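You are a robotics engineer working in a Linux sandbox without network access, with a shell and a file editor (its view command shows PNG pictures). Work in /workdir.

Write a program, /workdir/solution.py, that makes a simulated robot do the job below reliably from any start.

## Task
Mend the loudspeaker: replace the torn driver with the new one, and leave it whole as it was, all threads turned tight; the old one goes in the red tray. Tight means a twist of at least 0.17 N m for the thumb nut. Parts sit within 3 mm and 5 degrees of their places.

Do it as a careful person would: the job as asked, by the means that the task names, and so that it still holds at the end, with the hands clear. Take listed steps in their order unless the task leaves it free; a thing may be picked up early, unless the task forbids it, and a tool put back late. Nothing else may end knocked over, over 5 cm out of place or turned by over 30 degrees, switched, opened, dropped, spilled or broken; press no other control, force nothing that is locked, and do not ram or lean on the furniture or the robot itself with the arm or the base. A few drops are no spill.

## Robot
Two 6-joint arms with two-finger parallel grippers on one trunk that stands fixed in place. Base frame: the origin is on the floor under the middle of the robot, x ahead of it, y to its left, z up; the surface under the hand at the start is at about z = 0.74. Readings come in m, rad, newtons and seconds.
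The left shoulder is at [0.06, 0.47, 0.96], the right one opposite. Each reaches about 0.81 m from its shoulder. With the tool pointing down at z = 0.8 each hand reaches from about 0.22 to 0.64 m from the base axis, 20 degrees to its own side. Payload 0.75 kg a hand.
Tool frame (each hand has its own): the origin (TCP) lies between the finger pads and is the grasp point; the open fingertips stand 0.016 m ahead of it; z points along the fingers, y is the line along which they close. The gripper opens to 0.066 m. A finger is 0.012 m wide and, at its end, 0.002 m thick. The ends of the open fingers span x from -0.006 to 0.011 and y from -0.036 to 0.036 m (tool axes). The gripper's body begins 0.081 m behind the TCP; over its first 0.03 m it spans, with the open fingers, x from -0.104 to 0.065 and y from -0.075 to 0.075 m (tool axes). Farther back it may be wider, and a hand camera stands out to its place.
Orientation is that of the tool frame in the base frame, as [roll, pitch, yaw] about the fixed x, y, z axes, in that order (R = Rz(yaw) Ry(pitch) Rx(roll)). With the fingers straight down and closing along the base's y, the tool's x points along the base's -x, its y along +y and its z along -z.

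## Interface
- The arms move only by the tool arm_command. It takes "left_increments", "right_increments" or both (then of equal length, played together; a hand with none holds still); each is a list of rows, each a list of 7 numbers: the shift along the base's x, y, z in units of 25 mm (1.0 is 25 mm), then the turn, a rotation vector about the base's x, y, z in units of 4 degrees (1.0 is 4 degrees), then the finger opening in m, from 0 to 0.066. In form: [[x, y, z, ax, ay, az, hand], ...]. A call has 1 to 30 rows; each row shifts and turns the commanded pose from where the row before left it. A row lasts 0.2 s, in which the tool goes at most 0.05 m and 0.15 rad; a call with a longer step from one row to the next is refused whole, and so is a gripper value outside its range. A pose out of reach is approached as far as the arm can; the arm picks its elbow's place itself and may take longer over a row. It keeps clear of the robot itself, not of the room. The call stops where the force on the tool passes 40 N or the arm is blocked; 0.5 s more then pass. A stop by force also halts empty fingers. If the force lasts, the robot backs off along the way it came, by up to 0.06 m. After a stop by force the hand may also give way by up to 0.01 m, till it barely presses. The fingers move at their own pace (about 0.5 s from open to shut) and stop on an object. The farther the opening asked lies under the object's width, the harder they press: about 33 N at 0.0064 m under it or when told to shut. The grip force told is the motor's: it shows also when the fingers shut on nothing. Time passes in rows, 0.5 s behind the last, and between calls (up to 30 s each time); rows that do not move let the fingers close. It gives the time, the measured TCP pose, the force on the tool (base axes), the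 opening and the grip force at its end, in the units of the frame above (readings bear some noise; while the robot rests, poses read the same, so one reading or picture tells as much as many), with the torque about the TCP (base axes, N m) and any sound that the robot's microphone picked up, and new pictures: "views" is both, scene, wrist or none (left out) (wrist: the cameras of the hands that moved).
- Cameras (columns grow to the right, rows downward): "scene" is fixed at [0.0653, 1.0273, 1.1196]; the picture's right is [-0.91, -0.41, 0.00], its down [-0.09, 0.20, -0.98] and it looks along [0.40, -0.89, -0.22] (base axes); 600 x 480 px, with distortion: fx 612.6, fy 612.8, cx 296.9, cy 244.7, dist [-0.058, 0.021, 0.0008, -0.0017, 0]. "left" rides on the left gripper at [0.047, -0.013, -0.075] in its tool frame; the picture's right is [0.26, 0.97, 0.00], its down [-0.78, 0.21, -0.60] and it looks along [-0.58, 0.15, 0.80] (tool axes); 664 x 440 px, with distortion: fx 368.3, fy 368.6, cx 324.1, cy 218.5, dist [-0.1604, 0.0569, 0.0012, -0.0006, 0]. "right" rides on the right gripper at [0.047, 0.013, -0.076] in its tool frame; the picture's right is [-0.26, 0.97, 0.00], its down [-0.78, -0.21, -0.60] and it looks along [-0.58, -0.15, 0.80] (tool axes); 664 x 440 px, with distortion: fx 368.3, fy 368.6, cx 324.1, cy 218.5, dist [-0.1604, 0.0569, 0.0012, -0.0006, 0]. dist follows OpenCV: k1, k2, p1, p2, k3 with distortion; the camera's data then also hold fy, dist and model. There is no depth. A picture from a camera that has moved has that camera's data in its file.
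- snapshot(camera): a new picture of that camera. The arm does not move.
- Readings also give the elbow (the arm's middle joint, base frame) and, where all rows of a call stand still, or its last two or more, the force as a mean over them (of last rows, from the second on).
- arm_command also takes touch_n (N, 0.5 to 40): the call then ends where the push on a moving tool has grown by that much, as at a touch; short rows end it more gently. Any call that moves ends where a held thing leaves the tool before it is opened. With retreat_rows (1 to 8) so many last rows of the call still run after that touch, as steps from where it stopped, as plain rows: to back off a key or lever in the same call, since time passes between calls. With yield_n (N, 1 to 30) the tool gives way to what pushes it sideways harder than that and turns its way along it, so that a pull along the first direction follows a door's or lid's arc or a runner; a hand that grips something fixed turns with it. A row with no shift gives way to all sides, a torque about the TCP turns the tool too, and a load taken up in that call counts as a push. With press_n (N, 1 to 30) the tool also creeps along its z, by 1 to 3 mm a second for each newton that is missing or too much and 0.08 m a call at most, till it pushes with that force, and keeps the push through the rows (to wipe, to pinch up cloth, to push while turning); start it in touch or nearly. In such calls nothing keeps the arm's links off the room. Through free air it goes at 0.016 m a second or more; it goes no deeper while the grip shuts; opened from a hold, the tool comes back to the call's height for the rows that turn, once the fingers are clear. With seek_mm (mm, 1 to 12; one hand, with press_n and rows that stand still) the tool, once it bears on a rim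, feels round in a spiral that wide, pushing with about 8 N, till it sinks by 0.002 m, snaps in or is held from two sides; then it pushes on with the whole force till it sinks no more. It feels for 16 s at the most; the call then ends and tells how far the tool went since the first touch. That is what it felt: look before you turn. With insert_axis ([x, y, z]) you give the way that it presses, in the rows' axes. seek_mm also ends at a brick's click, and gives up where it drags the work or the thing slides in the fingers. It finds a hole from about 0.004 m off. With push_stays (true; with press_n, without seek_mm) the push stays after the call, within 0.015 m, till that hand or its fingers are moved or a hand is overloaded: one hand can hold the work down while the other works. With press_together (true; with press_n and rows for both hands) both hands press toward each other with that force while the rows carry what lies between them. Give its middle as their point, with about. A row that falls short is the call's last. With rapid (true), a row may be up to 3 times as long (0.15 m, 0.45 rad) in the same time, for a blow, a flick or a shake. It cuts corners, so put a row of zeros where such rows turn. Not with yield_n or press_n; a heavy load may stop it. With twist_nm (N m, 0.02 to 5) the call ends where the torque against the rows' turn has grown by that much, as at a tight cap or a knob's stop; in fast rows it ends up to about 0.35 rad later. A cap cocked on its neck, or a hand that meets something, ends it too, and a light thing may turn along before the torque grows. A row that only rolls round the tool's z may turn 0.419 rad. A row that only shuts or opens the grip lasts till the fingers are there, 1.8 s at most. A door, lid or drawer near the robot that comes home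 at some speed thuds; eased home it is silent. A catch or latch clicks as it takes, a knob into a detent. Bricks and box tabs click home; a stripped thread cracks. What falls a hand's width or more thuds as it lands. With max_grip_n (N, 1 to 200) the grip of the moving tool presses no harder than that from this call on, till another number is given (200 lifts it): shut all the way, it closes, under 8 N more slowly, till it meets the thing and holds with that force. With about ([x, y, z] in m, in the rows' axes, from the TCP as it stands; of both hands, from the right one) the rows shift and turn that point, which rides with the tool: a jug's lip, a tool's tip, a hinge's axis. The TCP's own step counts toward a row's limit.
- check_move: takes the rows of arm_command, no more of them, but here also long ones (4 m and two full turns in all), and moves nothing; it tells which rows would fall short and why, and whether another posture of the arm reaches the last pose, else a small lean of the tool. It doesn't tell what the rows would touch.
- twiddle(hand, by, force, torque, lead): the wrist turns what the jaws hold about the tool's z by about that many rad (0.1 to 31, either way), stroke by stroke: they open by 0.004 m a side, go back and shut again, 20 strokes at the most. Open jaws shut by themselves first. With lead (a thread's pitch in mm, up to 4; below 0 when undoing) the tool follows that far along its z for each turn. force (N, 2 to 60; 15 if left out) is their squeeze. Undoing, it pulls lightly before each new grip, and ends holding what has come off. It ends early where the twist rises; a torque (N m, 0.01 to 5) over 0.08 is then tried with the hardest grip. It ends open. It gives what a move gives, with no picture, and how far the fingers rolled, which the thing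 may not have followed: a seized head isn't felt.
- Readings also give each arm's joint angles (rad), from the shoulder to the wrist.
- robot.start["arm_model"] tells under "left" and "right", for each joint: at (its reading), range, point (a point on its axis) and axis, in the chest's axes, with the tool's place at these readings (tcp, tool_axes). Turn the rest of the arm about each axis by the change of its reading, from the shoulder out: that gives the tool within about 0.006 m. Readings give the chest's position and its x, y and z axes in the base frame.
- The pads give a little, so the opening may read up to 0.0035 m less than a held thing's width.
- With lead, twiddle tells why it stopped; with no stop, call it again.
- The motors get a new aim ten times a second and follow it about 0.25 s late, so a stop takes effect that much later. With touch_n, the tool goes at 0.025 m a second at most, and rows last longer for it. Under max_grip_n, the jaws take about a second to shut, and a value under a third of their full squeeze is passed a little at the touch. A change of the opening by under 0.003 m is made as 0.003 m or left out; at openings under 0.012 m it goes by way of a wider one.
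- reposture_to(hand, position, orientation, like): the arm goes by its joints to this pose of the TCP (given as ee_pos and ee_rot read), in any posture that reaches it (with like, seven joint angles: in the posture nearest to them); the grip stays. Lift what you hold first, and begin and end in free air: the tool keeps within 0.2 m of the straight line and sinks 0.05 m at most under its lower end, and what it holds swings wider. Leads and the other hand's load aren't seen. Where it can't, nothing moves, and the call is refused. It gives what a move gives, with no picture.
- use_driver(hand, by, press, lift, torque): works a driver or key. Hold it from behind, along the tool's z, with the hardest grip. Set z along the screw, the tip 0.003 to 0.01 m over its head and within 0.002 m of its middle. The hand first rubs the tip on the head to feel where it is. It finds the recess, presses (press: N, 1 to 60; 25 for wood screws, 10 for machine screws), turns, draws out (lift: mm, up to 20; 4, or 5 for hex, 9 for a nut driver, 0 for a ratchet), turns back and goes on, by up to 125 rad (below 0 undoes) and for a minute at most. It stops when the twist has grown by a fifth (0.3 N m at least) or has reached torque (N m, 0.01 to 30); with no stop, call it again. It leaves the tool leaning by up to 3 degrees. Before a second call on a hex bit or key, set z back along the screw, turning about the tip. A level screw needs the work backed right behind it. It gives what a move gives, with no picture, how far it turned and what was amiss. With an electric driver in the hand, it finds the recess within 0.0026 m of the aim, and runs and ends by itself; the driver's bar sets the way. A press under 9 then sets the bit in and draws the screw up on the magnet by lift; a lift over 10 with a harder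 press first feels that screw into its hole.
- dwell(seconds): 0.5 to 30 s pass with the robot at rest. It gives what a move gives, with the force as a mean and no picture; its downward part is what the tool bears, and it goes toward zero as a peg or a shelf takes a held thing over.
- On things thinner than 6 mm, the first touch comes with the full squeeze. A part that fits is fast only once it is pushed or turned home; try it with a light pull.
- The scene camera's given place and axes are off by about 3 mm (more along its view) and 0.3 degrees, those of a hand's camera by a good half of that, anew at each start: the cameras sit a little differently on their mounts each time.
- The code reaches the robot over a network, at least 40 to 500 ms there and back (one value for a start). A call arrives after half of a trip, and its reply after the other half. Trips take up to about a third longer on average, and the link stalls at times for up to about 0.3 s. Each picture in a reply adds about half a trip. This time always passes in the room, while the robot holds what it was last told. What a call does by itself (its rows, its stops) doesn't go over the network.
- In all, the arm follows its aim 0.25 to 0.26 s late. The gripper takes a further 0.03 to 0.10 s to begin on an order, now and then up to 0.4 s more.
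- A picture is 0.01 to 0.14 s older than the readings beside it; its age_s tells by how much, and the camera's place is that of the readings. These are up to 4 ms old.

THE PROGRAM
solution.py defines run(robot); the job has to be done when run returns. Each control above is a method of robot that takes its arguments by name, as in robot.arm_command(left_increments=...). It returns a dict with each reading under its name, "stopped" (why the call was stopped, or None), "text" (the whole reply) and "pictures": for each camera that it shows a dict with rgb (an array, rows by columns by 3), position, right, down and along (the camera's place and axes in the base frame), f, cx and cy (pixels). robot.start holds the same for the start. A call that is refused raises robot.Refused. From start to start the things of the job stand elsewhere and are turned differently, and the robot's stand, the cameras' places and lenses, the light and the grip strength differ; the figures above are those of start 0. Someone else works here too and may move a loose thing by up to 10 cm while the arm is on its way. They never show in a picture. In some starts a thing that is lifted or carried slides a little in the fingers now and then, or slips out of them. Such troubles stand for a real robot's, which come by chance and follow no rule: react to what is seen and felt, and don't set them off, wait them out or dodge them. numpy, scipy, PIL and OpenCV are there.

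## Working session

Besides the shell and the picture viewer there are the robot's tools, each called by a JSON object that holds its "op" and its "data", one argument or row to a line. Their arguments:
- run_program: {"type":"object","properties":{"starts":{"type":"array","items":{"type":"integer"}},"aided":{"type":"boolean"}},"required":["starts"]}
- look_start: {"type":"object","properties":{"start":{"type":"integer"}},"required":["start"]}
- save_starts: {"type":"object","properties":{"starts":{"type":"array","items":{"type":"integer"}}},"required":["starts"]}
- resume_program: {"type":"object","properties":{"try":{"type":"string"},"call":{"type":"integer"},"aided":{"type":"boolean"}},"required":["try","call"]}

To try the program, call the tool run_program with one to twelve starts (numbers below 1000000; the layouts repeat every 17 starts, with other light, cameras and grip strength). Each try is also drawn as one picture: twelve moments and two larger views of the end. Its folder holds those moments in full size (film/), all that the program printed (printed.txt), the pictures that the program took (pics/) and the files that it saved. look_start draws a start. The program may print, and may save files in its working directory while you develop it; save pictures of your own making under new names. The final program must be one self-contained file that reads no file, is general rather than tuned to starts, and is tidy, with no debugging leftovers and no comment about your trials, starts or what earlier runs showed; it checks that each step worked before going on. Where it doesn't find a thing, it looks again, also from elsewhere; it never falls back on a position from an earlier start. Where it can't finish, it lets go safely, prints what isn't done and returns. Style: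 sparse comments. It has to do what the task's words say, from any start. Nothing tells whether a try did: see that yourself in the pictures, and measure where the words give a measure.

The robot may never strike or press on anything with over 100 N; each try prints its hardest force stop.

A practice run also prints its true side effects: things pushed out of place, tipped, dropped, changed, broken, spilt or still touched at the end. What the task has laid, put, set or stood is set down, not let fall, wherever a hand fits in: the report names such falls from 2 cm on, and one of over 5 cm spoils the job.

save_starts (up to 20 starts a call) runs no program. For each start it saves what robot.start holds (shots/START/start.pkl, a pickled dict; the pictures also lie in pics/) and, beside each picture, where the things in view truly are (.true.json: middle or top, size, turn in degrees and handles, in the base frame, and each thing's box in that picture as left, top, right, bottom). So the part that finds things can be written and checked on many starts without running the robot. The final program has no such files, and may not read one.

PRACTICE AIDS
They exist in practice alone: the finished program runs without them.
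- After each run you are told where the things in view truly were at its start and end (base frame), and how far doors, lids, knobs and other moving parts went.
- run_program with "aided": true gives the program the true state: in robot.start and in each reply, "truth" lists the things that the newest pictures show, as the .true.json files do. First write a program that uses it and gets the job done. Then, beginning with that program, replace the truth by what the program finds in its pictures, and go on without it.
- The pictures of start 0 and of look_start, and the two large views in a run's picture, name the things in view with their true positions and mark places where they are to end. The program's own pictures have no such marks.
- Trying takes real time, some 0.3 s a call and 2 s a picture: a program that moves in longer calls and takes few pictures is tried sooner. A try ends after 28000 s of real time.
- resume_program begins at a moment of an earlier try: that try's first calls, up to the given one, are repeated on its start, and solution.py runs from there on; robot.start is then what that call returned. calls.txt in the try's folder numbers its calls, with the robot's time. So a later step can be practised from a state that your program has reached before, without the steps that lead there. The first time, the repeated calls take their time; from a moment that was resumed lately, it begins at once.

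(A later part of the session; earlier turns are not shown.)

```bash
cd /workdir && cat src/a_geom.py src/b_shapes.py
```

```text
import cv2
import numpy as np
from scipy.spatial import ConvexHull
from scipy.spatial.transform import Rotation

MM = 0.001
DEG = np.pi / 180
X, Y, Z = np.eye(3)


# ---------------------------------------------------------------- rigid poses

def turn(vector):
    return cv2.Rodrigues(np.asarray(vector, float))[0]


def turn_of(matrix):
    return Rotation.from_matrix(matrix[:3, :3]).as_rotvec()


def pose(place=(0, 0, 0), axes=None):
    result = np.eye(4)
    result[:3, 3] = place
    if axes is not None:
        result[:3, :3] = axes
    return result


def inv(p):
    return pose(-p[:3, :3].T @ p[:3, 3], p[:3, :3].T)


def nudge(six):
    return pose(six[3:], turn(six[:3]))


def six_of(p):
    return np.r_[turn_of(p), p[:3, 3]]


def apply(p, points):
    return points @ p[:3, :3].T + p[:3, 3]


def shifted(p, by):
    return pose(p[:3, 3] + by, p[:3, :3])


def yaw_of(p):
    return np.arctan2(p[1, 0] - p[0, 1], p[0, 0] + p[1, 1])


def tilt_of(p):
    return np.arccos(np.clip(p[2, 2], -1, 1))


def level(place, yaw=0.0):
    return pose(place, turn(Z * yaw))


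def wrap(angle, period=2 * np.pi):
    return (angle + period / 2) % period - period / 2


def unit(v):
    return v / np.maximum(np.linalg.norm(v, axis=-1, keepdims=True), 1e-12)


def cross_matrix(v):
    return np.array([[0, -v[2], v[1]], [v[2], 0, -v[0]], [-v[1], v[0], 0]])


def adjoint(p):
    axes = p[:3, :3]
    return np.block([[axes, np.zeros((3, 3))], [cross_matrix(p[:3, 3]) @ axes, axes]])


def spread(tilt, yaw, side, height):
    """Covariance of a pose in its own frame, from degrees and millimetres."""
    return np.diag(np.r_[np.array([tilt, tilt, yaw]) * DEG, np.array([side, side, height]) * MM] ** 2)


# ---------------------------------------------------------------- the parts' shapes (given in mm)

def scatter(count):
    return (np.arange(count) * 0.6180339887 + 0.31) % 1


class Shape:
    """Upright boxes and cylinders that hide things, and the edges that show in a picture."""

    STEP = 0.4

    def __init__(self, size):
        self.size = size * MM
        self.solids, self.walls, self.curves = [], [], []

    def curve(self, points, tangents, weight):
        self.curves.append(np.c_[points * MM, tangents, scatter(len(points)), np.full(len(points), weight)])

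    def line(self, a, b, weight=1.0):
        a, b = np.array(a, float), np.array(b, float)
        length = np.linalg.norm(b - a)
        at = np.arange(0.5, length - 0.5, self.STEP)[:, None]
        self.curve(a + at * (b - a) / length, np.tile((b - a) / length, (len(at), 1)), weight)

    def circle(self, x, y, z, radius, weight=1.0):
        a = np.linspace(0, 2 * np.pi, int(2 * np.pi * radius / self.STEP), endpoint=False)
        c, s = np.cos(a), np.sin(a)
        self.curve(np.c_[x + radius * c, y + radius * s, z + 0 * a], np.c_[-s, c, 0 * a], weight)

    def rectangle(self, x0, x1, y0, y1, z, weight=1.0):
        corners = [(x0, y0, z), (x1, y0, z), (x1, y1, z), (x0, y1, z)]
        for i in range(4):
            self.line(corners[i - 1], corners[i], weight)

    def box(self, x0, x1, y0, y1, z0, z1, hole=None, weight=1.0):
        self.solids.append((np.array([x0, x1, y0, y1]) * MM, z0 * MM, z1 * MM, hole and np.array(hole) * MM))
        if weight:
            self.rectangle(x0, x1, y0, y1, z0, weight)
            self.rectangle(x0, x1, y0, y1, z1, weight)
            for x, y in (x0, y0), (x1, y0), (x1, y1), (x0, y1):
                self.line((x, y, z0), (x, y, z1), weight)
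            if hole:
                self.circle(*hole[:2], z0, hole[2], weight)
                self.circle(*hole[:2], z1, hole[2], weight)

    def tube(self, x, y, inner, outer, z0, z1, weight=1.0, ends=(True, True)):
        hole = np.array([x, y, inner]) * MM if inner else None
        self.solids.append((np.array([x, y, outer]) * MM, z0 * MM, z1 * MM, hole))
        if weight:
            self.walls.append((x * MM, y * MM, outer * MM, np.arange(z0 + 0.5, z1 - 0.5, self.STEP) * MM, weight))
            for z, shown in zip((z0, z1), ends):
                for radius in inner, outer:
                    if radius and shown:
                        self.circle(x, y, z, radius, weight)

    def merge(self):
        """Drops the edges that lie where two solids join."""
        edges = np.vstack(self.curves)
        x, y, z = edges[:, :3].T
        gap = 0.05 * MM
        for base, z0, z1, hole in self.solids:
            inside = (z > z0 - gap) & (z < z1 + gap)
            if len(base) == 3:
                inside &= np.hypot(x - base[0], y - base[1]) < base[2] - gap
            else:
                inside &= (x > base[0] + gap) & (x < base[1] - gap) & (y > base[2] + gap) & (y < base[3] - gap)
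            if hole is not None:
                inside &= np.hypot(x - hole[0], y - hole[1]) > hole[2] + gap
            edges[inside, 7] = 0
        self.curves = [edges[edges[:, 7] > 0]]

    def edges(self, eye):
        """Rows of point, tangent, rank and weight, with the outlines of the cylinders as seen from eye."""
        if len(self.curves) > 1:
            self.curves = [np.vstack(self.curves)]
        rows = list(self.curves)
        for x, y, radius, heights, weight in self.walls:
            away = np.hypot(eye[0] - x, eye[1] - y)
            if away > 1.2 * radius:
                for side in -1, 1:
                    a = np.arctan2(eye[1] - y, eye[0] - x) + side * np.arccos(radius / away)
                    row = np.tile([x + radius * np.cos(a), y + radius * np.sin(a), 0, 0, 0, 1, 0, weight],
                                  (len(heights), 1))
                    row[:, 2], row[:, 6] = heights, scatter(len(heights))
                    rows.append(row)
        return np.vstack(rows)

    def hides(self, eye, points):
        ray = points - eye
        ray[np.abs(ray) < 1e-9] = 1e-9
        length = np.linalg.norm(ray, axis=1)
        flat = ray[:, 0] ** 2 + ray[:, 1] ** 2

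        def slab(axis, low, high):
            a, b = (low - eye[axis]) / ray[:, axis], (high - eye[axis]) / ray[:, axis]
            return np.minimum(a, b), np.maximum(a, b)

        def disc(x, y, radius):
            middle = ((x - eye[0]) * ray[:, 0] + (y - eye[1]) * ray[:, 1]) / flat
            half = np.sqrt(np.maximum(middle ** 2 - ((x - eye[0]) ** 2 + (y - eye[1]) ** 2 - radius ** 2) / flat, 0))
            return middle - half, middle + half

        def both(a, b):
            return np.maximum(a[0], b[0]), np.minimum(a[1], b[1])

        hidden = np.zeros(len(points), bool)
        for base, z0, z1, hole in self.solids:
            span = disc(*base) if len(base) == 3 else both(slab(0, *base[:2]), slab(1, *base[2:]))
            span = both(both(span, slab(2, z0, z1)), (0, 1))
            through = span[1] - span[0]
            if hole is not None:
                free = both(span, disc(*hole))
                through -= np.maximum(free[1] - free[0], 0)
            hidden |= through * length > 0.1 * MM
        return hidden

    def gap(self, points):
        """About how far the nearest of the points is from the solids."""
        x, y, z = points[np.linalg.norm(points[:, :2], axis=1) < self.size + 0.02].T
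        least = 0.02
        for base, z0, z1, hole in self.solids:
            if len(base) == 3:
                away = np.hypot(x - base[0], y - base[1]) - base[2]
            else:
                away = np.max([base[0] - x, x - base[1], base[2] - y, y - base[3]], axis=0)
            if hole is not None:
                away = np.maximum(away, hole[2] - np.hypot(x - hole[0], y - hole[1]))
            least = np.max([away, z0 - z, z - z1], axis=0).min(initial=least)
        return least


STUD_Y, STUD_TOP = 67, 43
CABINET_HEIGHT = 110
DRIVER_FOOT = 48


def cabinet_shape():
    """Origin in the middle of the baffle, the studs along y, the label toward -x."""
    s = Shape(130)
    s.box(-85, 85, -85, 85, -CABINET_HEIGHT, 0, hole=(0, 0, 47), weight=0)
    s.rectangle(-85, 85, -85, 85, 0)
    s.rectangle(-85, 85, -85, 85, -8, 0.5)
    s.rectangle(-85, 85, -85, 85, -CABINET_HEIGHT, 0.3)
    s.rectangle(-78.8, -67.5, -25.5, 25.5, 0.4)
    for a in -1, 1:
        s.tube(0, a * STUD_Y, 0, 3, 0, STUD_TOP)
        for b in -1, 1:
            s.line((85 * a, 85 * b, 0), (85 * a, 85 * b, -CABINET_HEIGHT), 0.5)
    return s


def driver_shape():
    """Origin in the middle of the flange's underside, the ears along y."""
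    s = Shape(80)
    s.tube(0, 0, 38, 56, 0.5, 4)
    s.box(-11, 11, 50, 77.3, 0.5, 4, hole=(0, STUD_Y, 4))
    s.box(-11, 11, -77.3, -50, 0.5, 4, hole=(0, -STUD_Y, 4))
    s.merge()
    s.circle(0, 0, 4.2, 45)
    s.tube(0, 0, 0, 10, -18, 11, ends=(False, False))
    return s


def guard_shape():
    """Origin in the middle of the ring's underside, the ears along y."""
    s = Shape(80)
    s.tube(0, 0, 50, 56, 0.5, 5)
    s.box(-11, 11, 53, 77.3, 0.5, 5, hole=(0, STUD_Y, 4))
    s.box(-11, 11, -77.3, -53, 0.5, 5, hole=(0, -STUD_Y, 4))
    s.merge()
    for x, half in (-28, 41), (0, 50), (28, 41):
        s.box(x - 1.5, x + 1.5, -half, half, 1, 4.5)
    s.box(-5.8, 5.8, -15.6, 15.6, 2, 17.5, weight=0.5)
    return s


def sleeve_shape():
    s = Shape(25)
    s.tube(0, 0, 4, 7.5, 0, 22)
    return s


def nut_shape():
    s = Shape(20)
    s.tube(0, 0, 3.3, 12.4, 13.5, 14, ends=(False, True))
    s.tube(0, 0, 3.3, 12.8, 4.7, 13.5, ends=(True, False))
    s.tube(0, 0, 3.3, 7, 0, 4.7, weight=0)
    return s


FINGERTIP = 16 * MM
FINGER_HULLS = [
    [(8.3, 0, 16), (8.3, 1.7, 16), (-1, 0, 16), (20.7, 29.5, -46), (20.7, 0, -46), (-30, 7.8, -62), (0, 30, -62)],
    [(26.5, 3.5, -46), (26.5, 23, -46), (27.5, 3.5, -54), (27.5, 23, -54), (15, 3.5, -64), (15, 23, -64)],
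]


def fingers_shape(opening):
    """The fingers' outlines, in the tool's frame."""
    s = Shape(60)
    half = opening / MM / 2
    for side in -1, 1:
        s.line((8.5, side * (half + 2.1), 15), (15.9, side * (half + 18.7), -22))
        s.line((7.8, side * half, 16), (-0.5, side * half, 16), 3.0)
        s.line((-1.7, side * (half + 0.2), 14), (-19.5, side * (half + 5), -34))
    return s


def finger_corners(opening):
    return [(np.array(hull) * MM + Y * opening / 2) * [1, side, 1] for hull in FINGER_HULLS for side in (1, -1)]


def finger_points(opening):
    """For each convex piece of the fingers, points that fill it."""
    return [np.unique(np.linspace(corners[:, None], corners[None], 14).reshape(-1, 3).round(5), axis=0)
            for corners in finger_corners(opening)]


def hand_points(opening):
    body = np.mgrid[-104:66:6.5, -75:76:6, -111:-80:30].reshape(3, -1).T
    camera = np.mgrid[30:66:5, -35:36:5, -68:-67].reshape(3, -1).T
    return np.vstack(finger_points(opening) + [body * MM, camera * MM])
```

```bash
cd /workdir && cat src/c_vision.py
```

```text
# ---------------------------------------------------------------- pictures and fitting shapes to them

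class Picture:
    """A camera's picture, with its lens and the edges in it."""

    def __init__(self, data):
        self.rgb = np.ascontiguousarray(data["rgb"])
        self.height, self.width = self.rgb.shape[:2]
        self.focal = np.array([data["f"], data.get("fy", data["f"])])
        self.centre = np.array([data["cx"], data["cy"]])
        self.dist = np.array(data.get("dist", np.zeros(5)), float)
        axes = Rotation.from_matrix(np.c_[data["right"], data["down"], data["along"]]).as_matrix()
        self.told = pose(data["position"], axes)
        self.soft = cv2.GaussianBlur(self.rgb.astype(np.float32), (0, 0), 0.6) + 25
        self.covered = np.zeros((self.height, self.width), np.uint8)
        self.maps, self.mount, self.fingers = {}, None, []

    def project(self, points):
        x, y = (points[:, :2] / np.maximum(points[:, 2:], 1e-3)).T.clip(-1.6, 1.6)
        k1, k2, p1, p2, k3 = self.dist
        r2 = x * x + y * y
        radial = 1 + r2 * (k1 + r2 * (k2 + r2 * k3))
        bent = np.c_[x * radial + 2 * p1 * x * y + p2 * (r2 + 2 * x * x),
                     y * radial + p1 * (r2 + 2 * y * y) + 2 * p2 * x * y]
        return bent * self.focal + self.centre

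    def slopes(self, points):
        """How the pixels move with the points: an array of n by 2 by 3."""
        pixels = self.project(points)
        return np.stack([self.project(points + 1e-5 * axis) - pixels for axis in np.eye(3)], 2) / 1e-5

    def rays(self, pixels):
        pixels = np.array(pixels, float).reshape(-1, 2)
        points = np.c_[(pixels - self.centre) / self.focal, np.ones(len(pixels))]
        for _ in range(12):
            points[:, :2] += (pixels - self.project(points)) / self.focal
        return points

    def cover(self, mount, opening):
        """Marks where the fingers stand in the picture."""
        self.mount = mount
        for points in finger_points(opening):
            seen = apply(inv(mount), points)
            seen = seen[np.abs(seen[:, :2]).max(1) < 1.55 * seen[:, 2]]
            if len(seen) > 2:
                cv2.fillConvexPoly(self.covered, cv2.convexHull(self.project(seen).astype(np.int32)), 1)
        self.covered = cv2.dilate(self.covered, np.ones((7, 7), np.uint8))
        self.fingers = [ConvexHull(apply(inv(mount), piece)).equations for piece in finger_corners(opening + 2 * MM)]

    def shows(self, points, margin=4):
        u, v = self.project(points).T
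        inside = (u > margin) & (u < self.width - 1 - margin) & (v > margin) & (v < self.height - 1 - margin)
        inside &= points[:, 2] > 0.03
        clear = self.covered[(v * inside).astype(int), (u * inside).astype(int)] == 0
        if self.fingers:
            between = inside & ~clear & (apply(self.mount, points)[:, 2] < FINGERTIP)
            for planes in self.fingers:
                rate = points[between] @ planes[:, :3].T + 1e-12
                at = -planes[:, 3] / rate
                between[between] = np.where(rate < 0, at, 0).max(1) > np.where(rate > 0, at, 1).min(1)
            clear |= between
        return inside & clear

    def sample(self, image, pixels):
        grid = pixels.astype(np.float32).reshape(len(pixels), -1, 2)
        found = cv2.remap(image, grid[..., 0], grid[..., 1], cv2.INTER_LINEAR, borderMode=cv2.BORDER_REPLICATE)
        return found.reshape(pixels.shape[:-1] + image.shape[2:])

    def edge_map(self, blur):
        """For eight directions, how near each pixel is to an edge across that direction."""
        if blur not in self.maps:
            smooth = cv2.GaussianBlur(np.log(self.soft), (0, 0), 1.0)
            gx, gy = (cv2.Sobel(smooth, cv2.CV_32F, i, 1 - i, scale=1 / 8) for i in (1, 0))
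            xx, yy, xy = (gx * gx).mean(2), (gy * gy).mean(2), (gx * gy).mean(2)
            angle = np.arctan2(2 * xy, xx - yy) / 2
            size = np.sqrt(np.hypot(xx - yy, 2 * xy))
            size = np.maximum(size - 1.5 * np.median(size), 0)
            size = size / (size + 0.04) * (self.covered == 0)
            layers = []
            for k in range(8):
                layer = (size * np.exp(-(wrap(angle - k * np.pi / 8, np.pi) / 0.3) ** 2)).astype(np.float32)
                layer = cv2.dilate(layer, np.ones((2 * int(blur / 2) + 1,) * 2, np.uint8))
                layers.append(cv2.GaussianBlur(layer, (0, 0), blur / 2))
            self.maps[blur] = np.array(layers)
        return self.maps[blur]

    def crossings(self, pixels, normals, reach):
        """Offsets along the normals at which edges cross, and their strengths from 0 to 1."""
        at = np.arange(-reach - 1.0, reach + 1.01, 0.5)
        across = normals[:, ::-1] * [1, -1]
        line = pixels[:, None] + at[None, :, None] * normals[:, None]
        profile = sum(self.sample(self.soft, line + k * across[:, None]) for k in (-1.2, 0, 1.2)) / 3
        slope = np.sqrt(((profile[:, 2:] - profile[:, :-2]) ** 2).mean(2))
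        before, here, after = slope[:, :-2], slope[:, 1:-1], slope[:, 2:]
        peak = (here > before) & (here >= after)
        offsets = at[2:-2] + 0.25 * (before - after) / np.minimum(before - 2 * here + after, -1e-9) * peak
        clear = np.maximum(here / profile[:, 2:-2].mean(2) - 0.012, 0) * peak
        return offsets, clear / (clear + 0.04)


class Outline:
    """The visible edge points of a shape in a picture, and the picture's edges near them."""

    def __init__(self, picture, shape, in_camera, others, spacing=3.0):
        self.picture = picture
        eye = inv(in_camera)[:3, 3]
        rows = shape.edges(eye)
        points = apply(in_camera, rows[:, :3])
        pixels = picture.project(points)
        ahead = picture.project(points + rows[:, 3:6] @ in_camera[:3, :3].T * shape.STEP * MM)
        keep = rows[:, 6] * spacing < np.linalg.norm(ahead - pixels, axis=1)
        keep[keep] = picture.shows(points[keep])
        for other, where in [(shape, in_camera)] + others:
            local = inv(where)
            keep[keep] = ~other.hides(local[:3, 3], apply(local, points[keep]))
        self.points, self.weights, self.pixels = rows[keep, :3], rows[keep, 7], pixels[keep]
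        self.normals = unit(ahead - pixels)[keep, ::-1] * [1, -1]
        self.offsets = self.strengths = None

    def slopes(self, in_camera):
        """How the pixels move with a nudge of the shape in its own frame."""
        moves = self.picture.slopes(apply(in_camera, self.points)) @ in_camera[:3, :3]
        return np.concatenate([np.cross(self.points[:, None], moves), moves], 2)

    def search(self, reach):
        self.offsets, self.strengths = self.picture.crossings(self.pixels, self.normals, reach)

    def misses(self, in_camera, width):
        """For each point the way to its best edge, and how well that edge agrees, from 0 to 1."""
        moved = ((self.picture.project(apply(in_camera, self.points)) - self.pixels) * self.normals).sum(1)
        miss = self.offsets - moved[:, None]
        agree = self.strengths * np.exp(-0.5 * (miss / width) ** 2)
        best = np.arange(len(miss)), agree.argmax(1)
        return miss[best], agree[best]


class Fit:
    """Poses of cameras and things, fitted together to the edges in pictures and to what was known before."""

    EDGE_SIGMA = 1.5

    def __init__(self):
        self.poses, self.shapes, self.links, self.views = {}, {}, [], []
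        self.covariance = None
        self.support = {}

    def add(self, name, where, covariance=None, shape=None, on=None):
        self.poses[name] = where if on is None else self.poses[on] @ where
        if shape is not None:
            self.shapes[name] = shape
        if covariance is not None:
            self.link(on, name, where, covariance)

    def link(self, on, name, where, covariance):
        self.links.append((on, name, inv(where), np.linalg.inv(covariance)))

    def view(self, picture, camera, names):
        self.views.append((picture, camera, list(names)))

    def between(self, a, b):
        return inv(self.poses[a]) @ self.poses[b]

    def columns(self, name):
        at = 6 * list(self.poses).index(name)
        return slice(at, at + 6)

    def relative_slopes(self, a, b):
        slopes = np.zeros((6, 6 * len(self.poses)))
        slopes[:, self.columns(b)] = np.eye(6)
        if a is not None:
            slopes[:, self.columns(a)] = -adjoint(self.between(b, a))
        return slopes

    def doubt(self, a, b):
        slopes = self.relative_slopes(a, b)
        return slopes @ self.covariance @ slopes.T

    def outlines(self, spacing=3.0):
        found = []
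        for picture, camera, names in self.views:
            placed = {name: (shape, self.between(camera, name)) for name, shape in self.shapes.items()}
            for name in names:
                outline = Outline(picture, *placed[name], [v for k, v in placed.items() if k != name], spacing)
                if len(outline.points) > 2:
                    found.append((camera, name, outline))
        return found

    def priors(self):
        size = 6 * len(self.poses)
        matrix, vector, cost = np.eye(size) * 1e-3, np.zeros(size), 0.0
        for on, name, back, information in self.links:
            miss = six_of(back @ (self.poses[name] if on is None else self.between(on, name)))
            slopes = self.relative_slopes(on, name)
            matrix += slopes.T @ information @ slopes
            vector -= slopes.T @ information @ miss
            cost += miss @ information @ miss
        return matrix, vector, cost

    def step(self, change):
        self.poses = {name: p @ nudge(change[self.columns(name)]) for name, p in self.poses.items()}

    def refine(self, widths=(3.0, 1.5, 1.0)):
        """Returns the total agreement of the edges, less the strain on the links."""
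        outlines = []
        for width in widths:
            outlines = self.outlines()
            for _, _, outline in outlines:
                outline.search(np.ceil(2.5 * width + 1))
            for _ in range(4):
                matrix, vector, _ = self.priors()
                for camera, name, outline in outlines:
                    in_camera = self.between(camera, name)
                    miss, agree = outline.misses(in_camera, width)
                    weights = agree * outline.weights / (self.EDGE_SIGMA * max(width, 1)) ** 2
                    own = np.einsum("ni,nij->nj", outline.normals, outline.slopes(in_camera))
                    slopes = self.relative_slopes(camera, name)
                    matrix += slopes.T @ (own.T * weights) @ own @ slopes
                    vector += slopes.T @ (own.T @ (weights * miss))
                self.covariance = np.linalg.inv(matrix)
                self.step(self.covariance @ vector)
        self.support = {name: np.zeros(2) for name in self.shapes}
        for camera, name, outline in outlines:
            agree = outline.misses(self.between(camera, name), widths[-1])[1]
            self.support[name] += [agree @ outline.weights, outline.weights.sum()]
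        return sum(s[0] for s in self.support.values()) - self.priors()[2]

    def share(self, name):
        found, sought = self.support[name]
        return found / max(sought, 1e-9)

    def guesses(self, count, rng):
        """Tries many poses that the links allow against blurred edge maps; returns the most promising."""
        matrix, vector, _ = self.priors()
        root = np.linalg.cholesky(np.linalg.inv(matrix))
        self.step(np.linalg.solve(matrix, vector))
        outlines = self.outlines(spacing=8.0)
        if not outlines:
            return [np.zeros(len(root))]
        moves = [o.slopes(self.between(c, n)) @ self.relative_slopes(c, n) @ root for c, n, o in outlines]
        stacked = np.concatenate(moves).reshape(-1, len(root))
        power, ways = np.linalg.eigh(stacked.T @ stacked / len(stacked) * 2)
        ways, reach = ways[:, power > 0.3], np.sqrt(power[power > 0.3])
        if not len(reach) or reach.max() < 2.5:
            return [np.zeros(len(root))]
        moves = [(m @ ways).astype(np.float32) for m in moves]

        def scores(tries, blur):
            total = -0.25 * (tries ** 2).sum(1)
            for (_, _, outline), move in zip(outlines, moves):
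                picture = outline.picture
                layer = np.round(np.arctan2(*outline.normals.T[::-1]) * 8 / np.pi).astype(int) % 8
                at = (outline.pixels[:, :, None] + 0.5).astype(np.float32) + move @ tries.T.astype(np.float32)
                u = at[:, 0].clip(0, picture.width - 1).astype(int)
                v = at[:, 1].clip(0, picture.height - 1).astype(int)
                total += outline.weights @ picture.edge_map(blur)[layer[:, None], v, u]
            return total

        def distinct(tries, values, most, apart):
            chosen = []
            for t in tries[np.argsort(-values)[:400]]:
                if len(chosen) < most and all(np.linalg.norm((t - c) * reach) > apart for c in chosen):
                    chosen.append(t)
            return np.array(chosen)

        tries = np.vstack([np.zeros(len(reach)), rng.normal(size=(2500, len(reach))) * 1.2])
        seeds = distinct(tries, scores(tries, 8), 10, 7)
        for blur, stride in (8, 4), (8, 2.5), (4, 2), (4, 1.3), (2, 1), (2, 0.6):
            tries = seeds[:, None] + rng.normal(size=(len(seeds), 90, len(reach))) * np.minimum(stride / reach, 0.6)
            tries[:, 0] = seeds
            values = scores(tries.reshape(-1, len(reach)), blur).reshape(len(seeds), -1)
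            seeds = tries[np.arange(len(seeds)), values.argmax(1)]
        return [root @ ways @ t for t in distinct(seeds, values.max(1), count, 2.5)]

    def solve(self, count=3):
        results = []
        changes = self.guesses(count, np.random.default_rng(0))
        start = self.poses
        for change in changes:
            self.poses = start
            self.step(change)
            results.append((self.refine(), self.poses, self.covariance, self.support))
        score, self.poses, self.covariance, self.support = max(results, key=lambda r: r[0])
        return score
```

```bash
cd /workdir && cat src/d_arm.py src/e_bench.py
```

```text
# ---------------------------------------------------------------- the arms

JOINTS = [0, 1, 3, 4, 5, 6]
DOWN = np.diag([-1.0, 1.0, -1.0])
OPEN = 0.066
PAD = np.array([2.5, 0, 11]) * MM
ON_AXIS = np.array([0, 0, 11]) * MM


def pointing(heading, lean=0.0):
    """Tool axes: the camera looks toward heading and the fingers lean that way from straight down."""
    return turn(Z * heading) @ turn(-Y * lean) @ DOWN


def holding(point, axes, pad=PAD):
    return pose(point - axes @ pad, axes)


def heading_of(tool):
    return np.arctan2(-tool[0, 1], tool[1, 1])


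class Chain:
    """The joints of one arm, counted the same way round for both."""

    def __init__(self, model, chest):
        axes = unit(np.array(model["axis"])[JOINTS]) @ chest[:3, :3].T
        self.tool = chest @ pose(model["tcp"], Rotation.from_matrix(np.array(model["tool_axes"]).T).as_matrix())
        self.signs = np.sign([axes[0, 2], 1, 1, 1, 1, axes[5] @ self.tool[:3, 2]])
        self.zero = np.array(model["at"])[JOINTS] * self.signs
        self.axes = axes * self.signs[:, None]
        self.points = apply(chest, np.array(model["point"])[JOINTS])
        self.shoulder, elbow, wrist = self.points[[1, 2, 4]]
        self.span = np.linalg.norm(elbow - self.shoulder) + np.linalg.norm(wrist - elbow)
        self.wrist_in_tool = apply(inv(self.tool), wrist)

    def frames(self, q):
        """The tool's pose, and each joint's axis and a point on it."""
        where, axes, points = np.eye(4), np.empty((6, 3)), np.empty((6, 3))
        for j in range(6):
            axes[j], points[j] = where[:3, :3] @ self.axes[j], apply(where, self.points[j])
            spin = turn(self.axes[j] * (q[j] - self.zero[j]))
            where = where @ pose(self.points[j] - spin @ self.points[j], spin)
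        return where @ self.tool, axes, points

    def at(self, q):
        return self.frames(q)[0]

    def jacobian(self, q):
        tool, axes, points = self.frames(q)
        return tool, np.r_[axes.T, np.cross(axes, tool[:3, 3] - points).T]

    def slack(self, tool):
        """How much farther the arm could stretch."""
        return self.span - np.linalg.norm(apply(tool, self.wrist_in_tool) - self.shoulder)

    def azimuth(self, place):
        return np.arctan2(place[1] - self.shoulder[1], place[0] - self.shoulder[0])

    def solve(self, target, q):
        q = np.array(q, float)
        for _ in range(50):
            tool, jacobian = self.jacobian(q)
            miss = np.r_[turn_of(target[:3, :3] @ tool[:3, :3].T), target[:3, 3] - tool[:3, 3]]
            change = np.linalg.solve(jacobian.T @ jacobian + 1e-5 * np.eye(6), jacobian.T @ miss)
            q += change * min(1, 0.4 / max(np.abs(change).max(), 1e-9))
            q[2] = max(q[2], 0.22)
            if np.abs(change).max() < 1e-5:
                break
        q[5] = wrap(q[5])
        return q


class Calibration:
    """A Kalman filter over where the cabinet stands and how the arms and their cameras differ from the readings."""

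    OFFSET, SAG, MOUNT, LOCAL = slice(0, 6), slice(6, 12), slice(12, 18), slice(18, 24)
    CABINET = slice(48, 52)
    LOCAL_SIGMA = np.r_[np.full(3, 0.2 * DEG), np.full(3, 0.6 * MM)]

    def __init__(self):
        arm = np.r_[np.array([0.6, 0.6, 0.8, 1.5, 1.5, 2.0]) * DEG, np.array([0, 1.5, 2, 3, 3, 0]) * DEG + 1e-6,
                    np.full(3, 0.25 * DEG), np.full(3, 2 * MM), self.LOCAL_SIGMA]
        self.state = np.zeros(52)
        self.covariance = np.diag(np.r_[arm, arm, np.ones(4)] ** 2)

    def cabinet(self, state=None):
        x, y, z, yaw = (self.state if state is None else state)[self.CABINET]
        return level((x, y, z), yaw)

    def set_cabinet(self, where, side, height, yaw):
        self.state[self.CABINET] = np.r_[where[:3, 3], yaw_of(where)]
        self.covariance[self.CABINET] = self.covariance[:, self.CABINET] = 0
        self.loosen_cabinet(side, yaw, height)

    def loosen_cabinet(self, side, yaw, height=0.0):
        self.covariance[self.CABINET, self.CABINET] += np.diag([side, side, height, yaw]) ** 2

    def drift(self, first, keep):
        at = np.arange(first, first + 24)[self.LOCAL]
        self.state[at] *= keep
        self.covariance[at] *= keep
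        self.covariance[:, at] *= keep
        self.covariance[at, at] += (1 - keep ** 2) * self.LOCAL_SIGMA ** 2

    def expect(self, function):
        """The pose that a function of the state gives, its covariance, and its slopes."""
        where = function(self.state)
        back = inv(where)
        slopes = np.array([six_of(back @ function(self.state + 1e-6 * e)) / 1e-6 for e in np.eye(52)]).T
        return where, slopes @ self.covariance @ slopes.T + spread(0.03, 0.03, 0.1, 0.1), slopes

    def learn(self, expected, found, doubt):
        where, covariance, slopes = expected
        gain = self.covariance @ slopes.T @ np.linalg.inv(covariance)
        self.state += gain @ six_of(inv(where) @ found)
        self.covariance -= gain @ (covariance - doubt) @ gain.T
        self.covariance = (self.covariance + self.covariance.T) / 2


class Arm:
    """Moves one hand to true poses, allowing for calibration and for the joints' sag and friction."""

    FRICTION = np.array([2.0, 14, 8, 2, 4, 2]) * 1e-3
    JUMP = np.array([1.2, 2.5, 4, 3, 3, 3]) * 1e-3

    def __init__(self, robot, side, calibration):
        self.robot, self.side, self.calibration = robot, side, calibration
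        self.first = 0 if side == "left" else 24
        self.sign = 1 if side == "left" else -1
        start = robot.start
        chest = pose(start["chest position"], Rotation.from_matrix(np.array(start["chest axes"]).T).as_matrix())
        self.chain = Chain(start["arm_model"][side], chest)
        self.q = None
        self.take(start)
        self.told_mount = inv(self.read) @ Picture(start["pictures"][side]).told
        self.opening = OPEN
        self.sag = np.array([0, -19, -10, 0, 0, 0]) * 1e-3
        self.lose_aim()

    def take(self, reply):
        self.reply = reply
        self.read = pose(reply[self.side + "_ee_pos"],
                         Rotation.from_euler("xyz", reply[self.side + "_ee_rot"]).as_matrix())
        self.width = reply[self.side + "_gripper_width"]
        self.squeeze = reply[self.side + "_grasp_force"]
        self.force = np.array(reply.get(self.side + "_mean force", reply[self.side + "_ft_force"]))
        self.torque = np.array(reply[self.side + "_ft_torque"])
        self.stopped = reply["stopped"] or ("out of reach" if "out of reach" in reply["text"] else None)
        q = np.array(reply[self.side + "_joint angles"])[JOINTS] * self.chain.signs
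        q = self.chain.solve(self.read, q)
        if self.q is not None:
            self.calibration.drift(self.first, np.exp(-0.02 - np.abs(q - self.q) @ [8, 5, 3, 3, 3, 1.5]))
        self.q = q

    def lose_aim(self):
        """After a stop the commanded pose can only be guessed, till the next reposture."""
        self.aim, self.aim_known = self.chain.at(self.q + self.sag), False

    def own(self, state):
        return (self.calibration.state if state is None else state)[self.first:self.first + 24]

    def error(self, q, state=None):
        """The true tool pose in the frame of the pose that is read."""
        own = self.own(state)
        tool, axes, points = self.chain.frames(q)
        masses = np.array([tool[:3, 3], (points[2] + points[4]) / 2, points[4], *[(points[5] + tool[:3, 3]) / 2] * 3])
        levers = (np.cross(masses - points, -Z) * axes).sum(1) / [1, 0.3, 0.3, 0.3, 0.3, 1]
        bent = self.chain.at(q + own[Calibration.OFFSET] + own[Calibration.SAG] * levers)
        return inv(tool) @ bent @ nudge(own[Calibration.LOCAL])

    def tool(self, state=None):
        return self.read @ self.error(self.q, state)

    def mount(self, state=None):
        return self.told_mount @ nudge(self.own(state)[Calibration.MOUNT])

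    def camera(self, state=None):
        return self.tool(state) @ self.mount(state)

    def plan(self, target):
        """The joint readings at which the tool is truly at the target."""
        q, reading = self.q, target
        if np.linalg.norm(six_of(inv(self.read) @ target)) > 0.5:
            q = np.array([self.chain.azimuth(target[:3, 3]), 0.4, 1.4, 0, 1.3, 0])
        for _ in range(2):
            q = self.chain.solve(reading, q)
            reading = target @ inv(self.error(q))
        return self.chain.solve(reading, q)

    def reaches(self, target):
        return self.chain.slack(target) > 13 * MM

    def call(self, control, **arguments):
        self.take(getattr(self.robot, control)(**arguments))
        return self.reply

    def rows(self, aims, openings=None, **options):
        """Leads the commanded pose through the given poses."""
        openings = [self.opening] * len(aims) if openings is None else openings
        self.opening = openings[-1]
        steps = [[*(b[:3, 3] - a[:3, 3]) / 0.025, *turn_of(b[:3, :3] @ a[:3, :3].T) / (4 * DEG), w]
                 for a, b, w in zip([self.aim] + aims, aims, openings)]
        for at in range(0, len(steps), 30):
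            self.call("arm_command", **{self.side + "_increments": np.array(steps[at:at + 30]).tolist()},
                      views="none", **options)
            if self.stopped:
                return self.lose_aim()
        self.aim = aims[-1]

    def lead(self, q, least=0.004):
        """The joint angles to command, so that the joints come to rest at q."""
        change = q - self.q
        lag = self.chain.solve(self.aim, self.q) - self.q
        wanted = self.sag + self.FRICTION * np.sign(change)
        share = np.where((wanted - lag) * change > 0, np.abs(change) / least, np.abs(change) / 0.05 - 0.5)
        return q + lag + (wanted - lag) * share.clip(0, 1)

    def learn_sag(self, before):
        lag = self.chain.solve(self.aim, self.q) - self.q
        moved = self.q - before
        sag = (lag - self.FRICTION * np.sign(moved)).clip(-0.06, 0.03)
        self.sag += 0.35 * (sag - self.sag) * (np.abs(moved) > 0.015) * [0, 1, 1, 0, 1, 0]

    def reposture(self, target):
        """Goes by the joints, in free air."""
        q = self.lead(self.plan(target))
        aim = self.chain.at(q)
        self.call("reposture_to", hand=self.side, position=aim[:3, 3].tolist(),
                  like=np.insert(q * self.chain.signs, 2, 0).tolist(),
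                  orientation=Rotation.from_matrix(aim[:3, :3]).as_euler("xyz").tolist())
        self.aim, self.aim_known = aim, True

    def move(self, target, opening=None, pace=0.025, free=True):
        """One straight move."""
        if opening is not None:
            self.opening = opening
        before, first, last = self.q, self.chain.solve(self.aim, self.q), self.lead(self.plan(target))
        start, end = self.aim, self.chain.at(last)
        shift, spin = end[:3, 3] - start[:3, 3], turn_of(inv(start) @ end)
        rolled = np.abs(last - first)[[0, 3, 5]].sum()
        wide = rolled > 1.5
        count = int(np.ceil(max(np.linalg.norm(shift) / pace, (wide * rolled + np.linalg.norm(spin)) / 0.13, 1)))
        aims = [pose(start[:3, 3] + t * shift,
                     self.chain.at(first + t * (last - first))[:3, :3] if wide else start[:3, :3] @ turn(t * spin))
                for t in np.linspace(0, 1, count + 1)[1:]]
        self.rows(aims + [end])
        if free and not self.stopped:
            self.learn_sag(before)

    def rolled(self, by, rise=0.0, step=0.41, start=None):
        """Commanded poses that turn the wrist alone, clockwise from above."""
        start = self.aim if start is None else start
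        count = int(np.ceil(max(abs(by) / step, abs(rise) / (0.5 * MM), 1)))
        return [shifted(start @ level((0, 0, 0), by * t), Z * rise * t) for t in np.linspace(0, 1, count + 1)[1:]]

    def miss(self, target, point=PAD):
        """How far a point of the tool is from where the target puts it, and the tool's turn from the target."""
        tool = self.tool()
        return apply(target, point) - apply(tool, point), turn_of(target[:3, :3] @ tool[:3, :3].T)

    def errors(self, target, point, limits):
        """The turn and the shift that are missing (outward, sideways, up) in units of the limits, and their slopes."""
        ways = turn(Z * self.chain.azimuth(target[:3, 3])).T
        shift, spin = self.miss(target, point)
        tool, slopes = self.chain.jacobian(self.q)
        slopes[3:] -= cross_matrix(tool[:3, :3] @ point) @ slopes[:3]
        scale = np.kron(np.eye(2), ways) / (np.array(limits) * np.repeat([DEG, MM], 3))[:, None]
        return scale @ np.r_[spin, shift], scale @ slopes

    def correct(self, target, point, limits):
        """Moves only the joints that help, since every joint that is moved jumps a little."""
        error, slopes = self.errors(target, point, limits)
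        weights = (slopes ** 2).sum(0)
        best = np.inf, None
        for used in np.array(list(np.ndindex((2,) * 6)))[1:]:
            free = slopes * used
            change = np.linalg.solve(free.T @ free + np.diag(0.01 * weights), free.T @ error)
            cost = ((error - slopes @ change) ** 2).sum() + weights @ (used * self.JUMP ** 2 + 0.01 * change ** 2)
            best = min(best, (cost, change), key=lambda option: option[0])
        change = best[1] * min(1, 0.1 / np.abs(best[1]).max())
        self.rows([self.chain.at(self.lead(self.q + change, least=0.001))])

    def settle(self, target, point, limits, tries=5):
        """The limits are in degrees and millimetres."""
        for left in range(tries, -1, -1):
            error = self.errors(target, point, limits)[0]
            if max(np.hypot(*error[:2]), abs(error[2]), np.hypot(*error[3:5]), abs(error[5])) < 1:
                return True
            if left:
                self.correct(target, point, limits)
        return False

    def rise(self):
        """The joint change, and the tool's shift, for each metre that the shoulder alone lifts the tool."""
        way = self.chain.jacobian(self.q)[1][3:, 1]
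        return np.eye(6)[1] / way[2], way / way[2]

    def sink(self, target, point=PAD, short=1 * MM, limits=(2, 2, 2, 1.2, 1.2, 1.5)):
        """Goes down in steps till the point is that close above the target, or held up. No limits, no steering."""
        if -self.miss(target, point)[0][2] > 13 * MM + short:
            self.move(shifted(target, self.rise()[1] * (7 * MM + short)), pace=0.012)
        gaps = []
        while not self.stopped and len(gaps) < 12:
            gaps.append(-self.miss(target, point)[0][2])
            if gaps[-1] < short:
                return True
            if len(gaps) > 3 and gaps[-4] - gaps[-1] < 1.5 * MM:
                break
            down, (joints, way) = np.clip(gaps[-1] - short, 2 * MM, 4 * MM), self.rise()
            if limits and np.abs(self.errors(shifted(target, way * gaps[-1]), point, limits)[0][2:]).max() > 1:
                self.correct(shifted(target, way * (gaps[-1] - down)), point, limits)
            else:
                self.rows([self.chain.at(self.lead(self.q - joints * down, least=0.001))])
        return False

    def holds(self, part):
        return abs(self.width - part.width) < 4 * MM

    def grip(self, opening):
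        self.rows([self.aim] * 2, [opening] * 2)

    def picture(self):
        picture = Picture(self.robot.snapshot(camera=self.side)["pictures"][self.side])
        picture.cover(self.mount(), self.width)
        return picture

    def calibrate_mount(self, picture):
        """Finds the camera's place on the hand from the fingers in its picture."""
        expected = self.calibration.expect(lambda state: inv(self.mount(state)))
        fit = Fit()
        fit.add("camera", np.eye(4), spread(1e-3, 1e-3, 1e-3, 1e-3))
        fit.add("fingers", *expected[:2], fingers_shape(self.width), on="camera")
        fit.view(picture, "camera", ["fingers"])
        fit.solve()
        if fit.share("fingers") > 0.55:
            self.calibration.learn(expected, fit.between("camera", "fingers"), fit.doubt("camera", "fingers"))
        return fit


# ---------------------------------------------------------------- what is where

FIXED = spread(1e-3, 1e-3, 1e-3, 1e-3)
SEATED = spread(0.2, 0.7, 0.6, 0.2)
THREADED = spread(0.3, 0.1, 0.15, 0.6)
RESTING = spread(0.4, 2, 1.5, 0.4)
ON_TABLE = spread(0.8, 3, 3, 2)
GRIPPED = np.diag(np.r_[np.array([1.2, 5, 1.5]) * DEG, np.array([1.5, 0.5, 1.5]) * MM] ** 2)


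class Part:
    """A loose part. Its pose is given in the frame of what carries it: "studs", "baffle", "table" or an arm."""

    def __init__(self, name, shape, seat, hold, width, foot=0, holes=(0,), headings=None):
        self.name, self.shape = name, shape
        self.seat, self.hold, self.width = pose(np.array(seat) * MM), Z * hold * MM, width * MM
        self.foot, self.holes = foot * MM, np.outer(holes, Y) * MM
        self.round, self.headings = headings is None, np.array(headings or [0]) * DEG
        self.on, self.where = "studs", self.seat
        self.share = self.sought = 0.0

    @property
    def seen(self):
        return self.share > 0.4 and self.sought > 15


class Bench:
    """Keeps track of the cabinet and the parts through the hands' cameras."""

    def __init__(self, robot):
        self.robot = robot
        self.calibration = Calibration()
        self.arms = [Arm(robot, side, self.calibration) for side in ("left", "right")]
        self.cabinet_shape = cabinet_shape()
        studs = {"left": STUD_Y, "right": -STUD_Y}
        self.nuts = [Part(k + " nut", nut_shape(), (0, y, 31), 8, 25) for k, y in studs.items()]
        self.sleeves = [Part(k + " sleeve", sleeve_shape(), (0, y, 4), 12, 15) for k, y in studs.items()]
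        ears = STUD_Y, -STUD_Y
        self.guard = Part("guard", guard_shape(), (0, 0, 26), 13, 31, 0, ears, [0])
        self.torn, self.new = (Part(k + " driver", driver_shape(), (0, 0, 0), 3, 20, DRIVER_FOOT, ears, headings)
                               for k, headings in (("torn", [0, 20, 30, 40, 50]), ("new", [10, 20, 30, 40])))
        self.parts = self.nuts + self.sleeves + [self.guard, self.torn]
        for arm in self.arms:
            arm.calibrate_mount(Picture(robot.start["pictures"][arm.side]))

    @property
    def cabinet(self):
        return self.calibration.cabinet()

    @property
    def table_height(self):
        return self.cabinet[2, 3] - CABINET_HEIGHT * MM

    def place_of(self, part):
        if isinstance(part.on, Arm):
            return part.on.tool() @ part.where
        return part.where if part.on in ("table", "lost") else self.cabinet @ part.where

    def jostled(self):
        self.calibration.loosen_cabinet(1.5 * MM, 1 * DEG)

    def look(self, arm, picture=None):
        """Takes a picture and corrects the calibration and the poses of all that it shows."""
        picture = picture or arm.picture()
        calibration = self.calibration
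        expected = calibration.expect(lambda state: inv(arm.camera(state)) @ calibration.cabinet(state))
        fit = Fit()
        fit.add("camera", arm.camera(), FIXED)
        fit.add("cabinet", *expected[:2], self.cabinet_shape, on="camera")
        for part in self.parts:
            place, yaw = part.where[:3, 3], yaw_of(part.where)
            if part.on is arm:
                moved = adjoint(inv(part.where) @ pose(PAD))
                fit.add(part.name, inv(arm.mount()) @ part.where, moved @ GRIPPED @ moved.T, part.shape, on="camera")
            elif part.on == "studs":
                fit.add(part.name, level([*part.seat[:2, 3], place[2]], yaw), THREADED if part in self.nuts else SEATED,
                        part.shape, on="cabinet")
            elif part.on == "baffle":
                fit.add(part.name, level([*place[:2], part.foot], yaw), RESTING, part.shape, on="cabinet")
            elif part.on == "table" and np.linalg.norm(place - arm.camera()[:3, 3]) < 0.33:
                fit.add(part.name, level(place, yaw), ON_TABLE, part.shape)
        fit.view(picture, "camera", fit.shapes)
        fit.solve()
        self.cabinet_seen = fit.support["cabinet"][0] > 25 and fit.share("cabinet") > 0.35
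        if self.cabinet_seen:
            calibration.learn(expected, fit.between("camera", "cabinet"), fit.doubt("camera", "cabinet"))
        for part in self.parts:
            part.share = part.sought = 0.0
            if part.name in fit.poses:
                part.share, part.sought = fit.share(part.name), fit.support[part.name][1]
                if part.seen and part.on in ("studs", "baffle"):
                    part.where = fit.between("cabinet", part.name)
                elif part.seen:
                    part.where = (arm.mount() if part.on is arm else arm.camera()) @ fit.between("camera", part.name)
        return fit

    def seek(self, arm, picture, part, where, doubt):
        """Looks for one part about a pose. Gives how much of it shows, the share of its edges found, and its pose."""
        fit = Fit()
        fit.add("camera", arm.camera(), FIXED)
        fit.add("cabinet", self.cabinet, FIXED, self.cabinet_shape)
        for other in self.parts:
            if other is not part and other.on != "lost":
                fit.add(other.name, self.place_of(other), FIXED, other.shape)
        fit.add(part.name, where, doubt, part.shape)
        fit.view(picture, "camera", [part.name])
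        fit.solve()
        return fit.support[part.name][1], fit.share(part.name), fit.poses[part.name]
```

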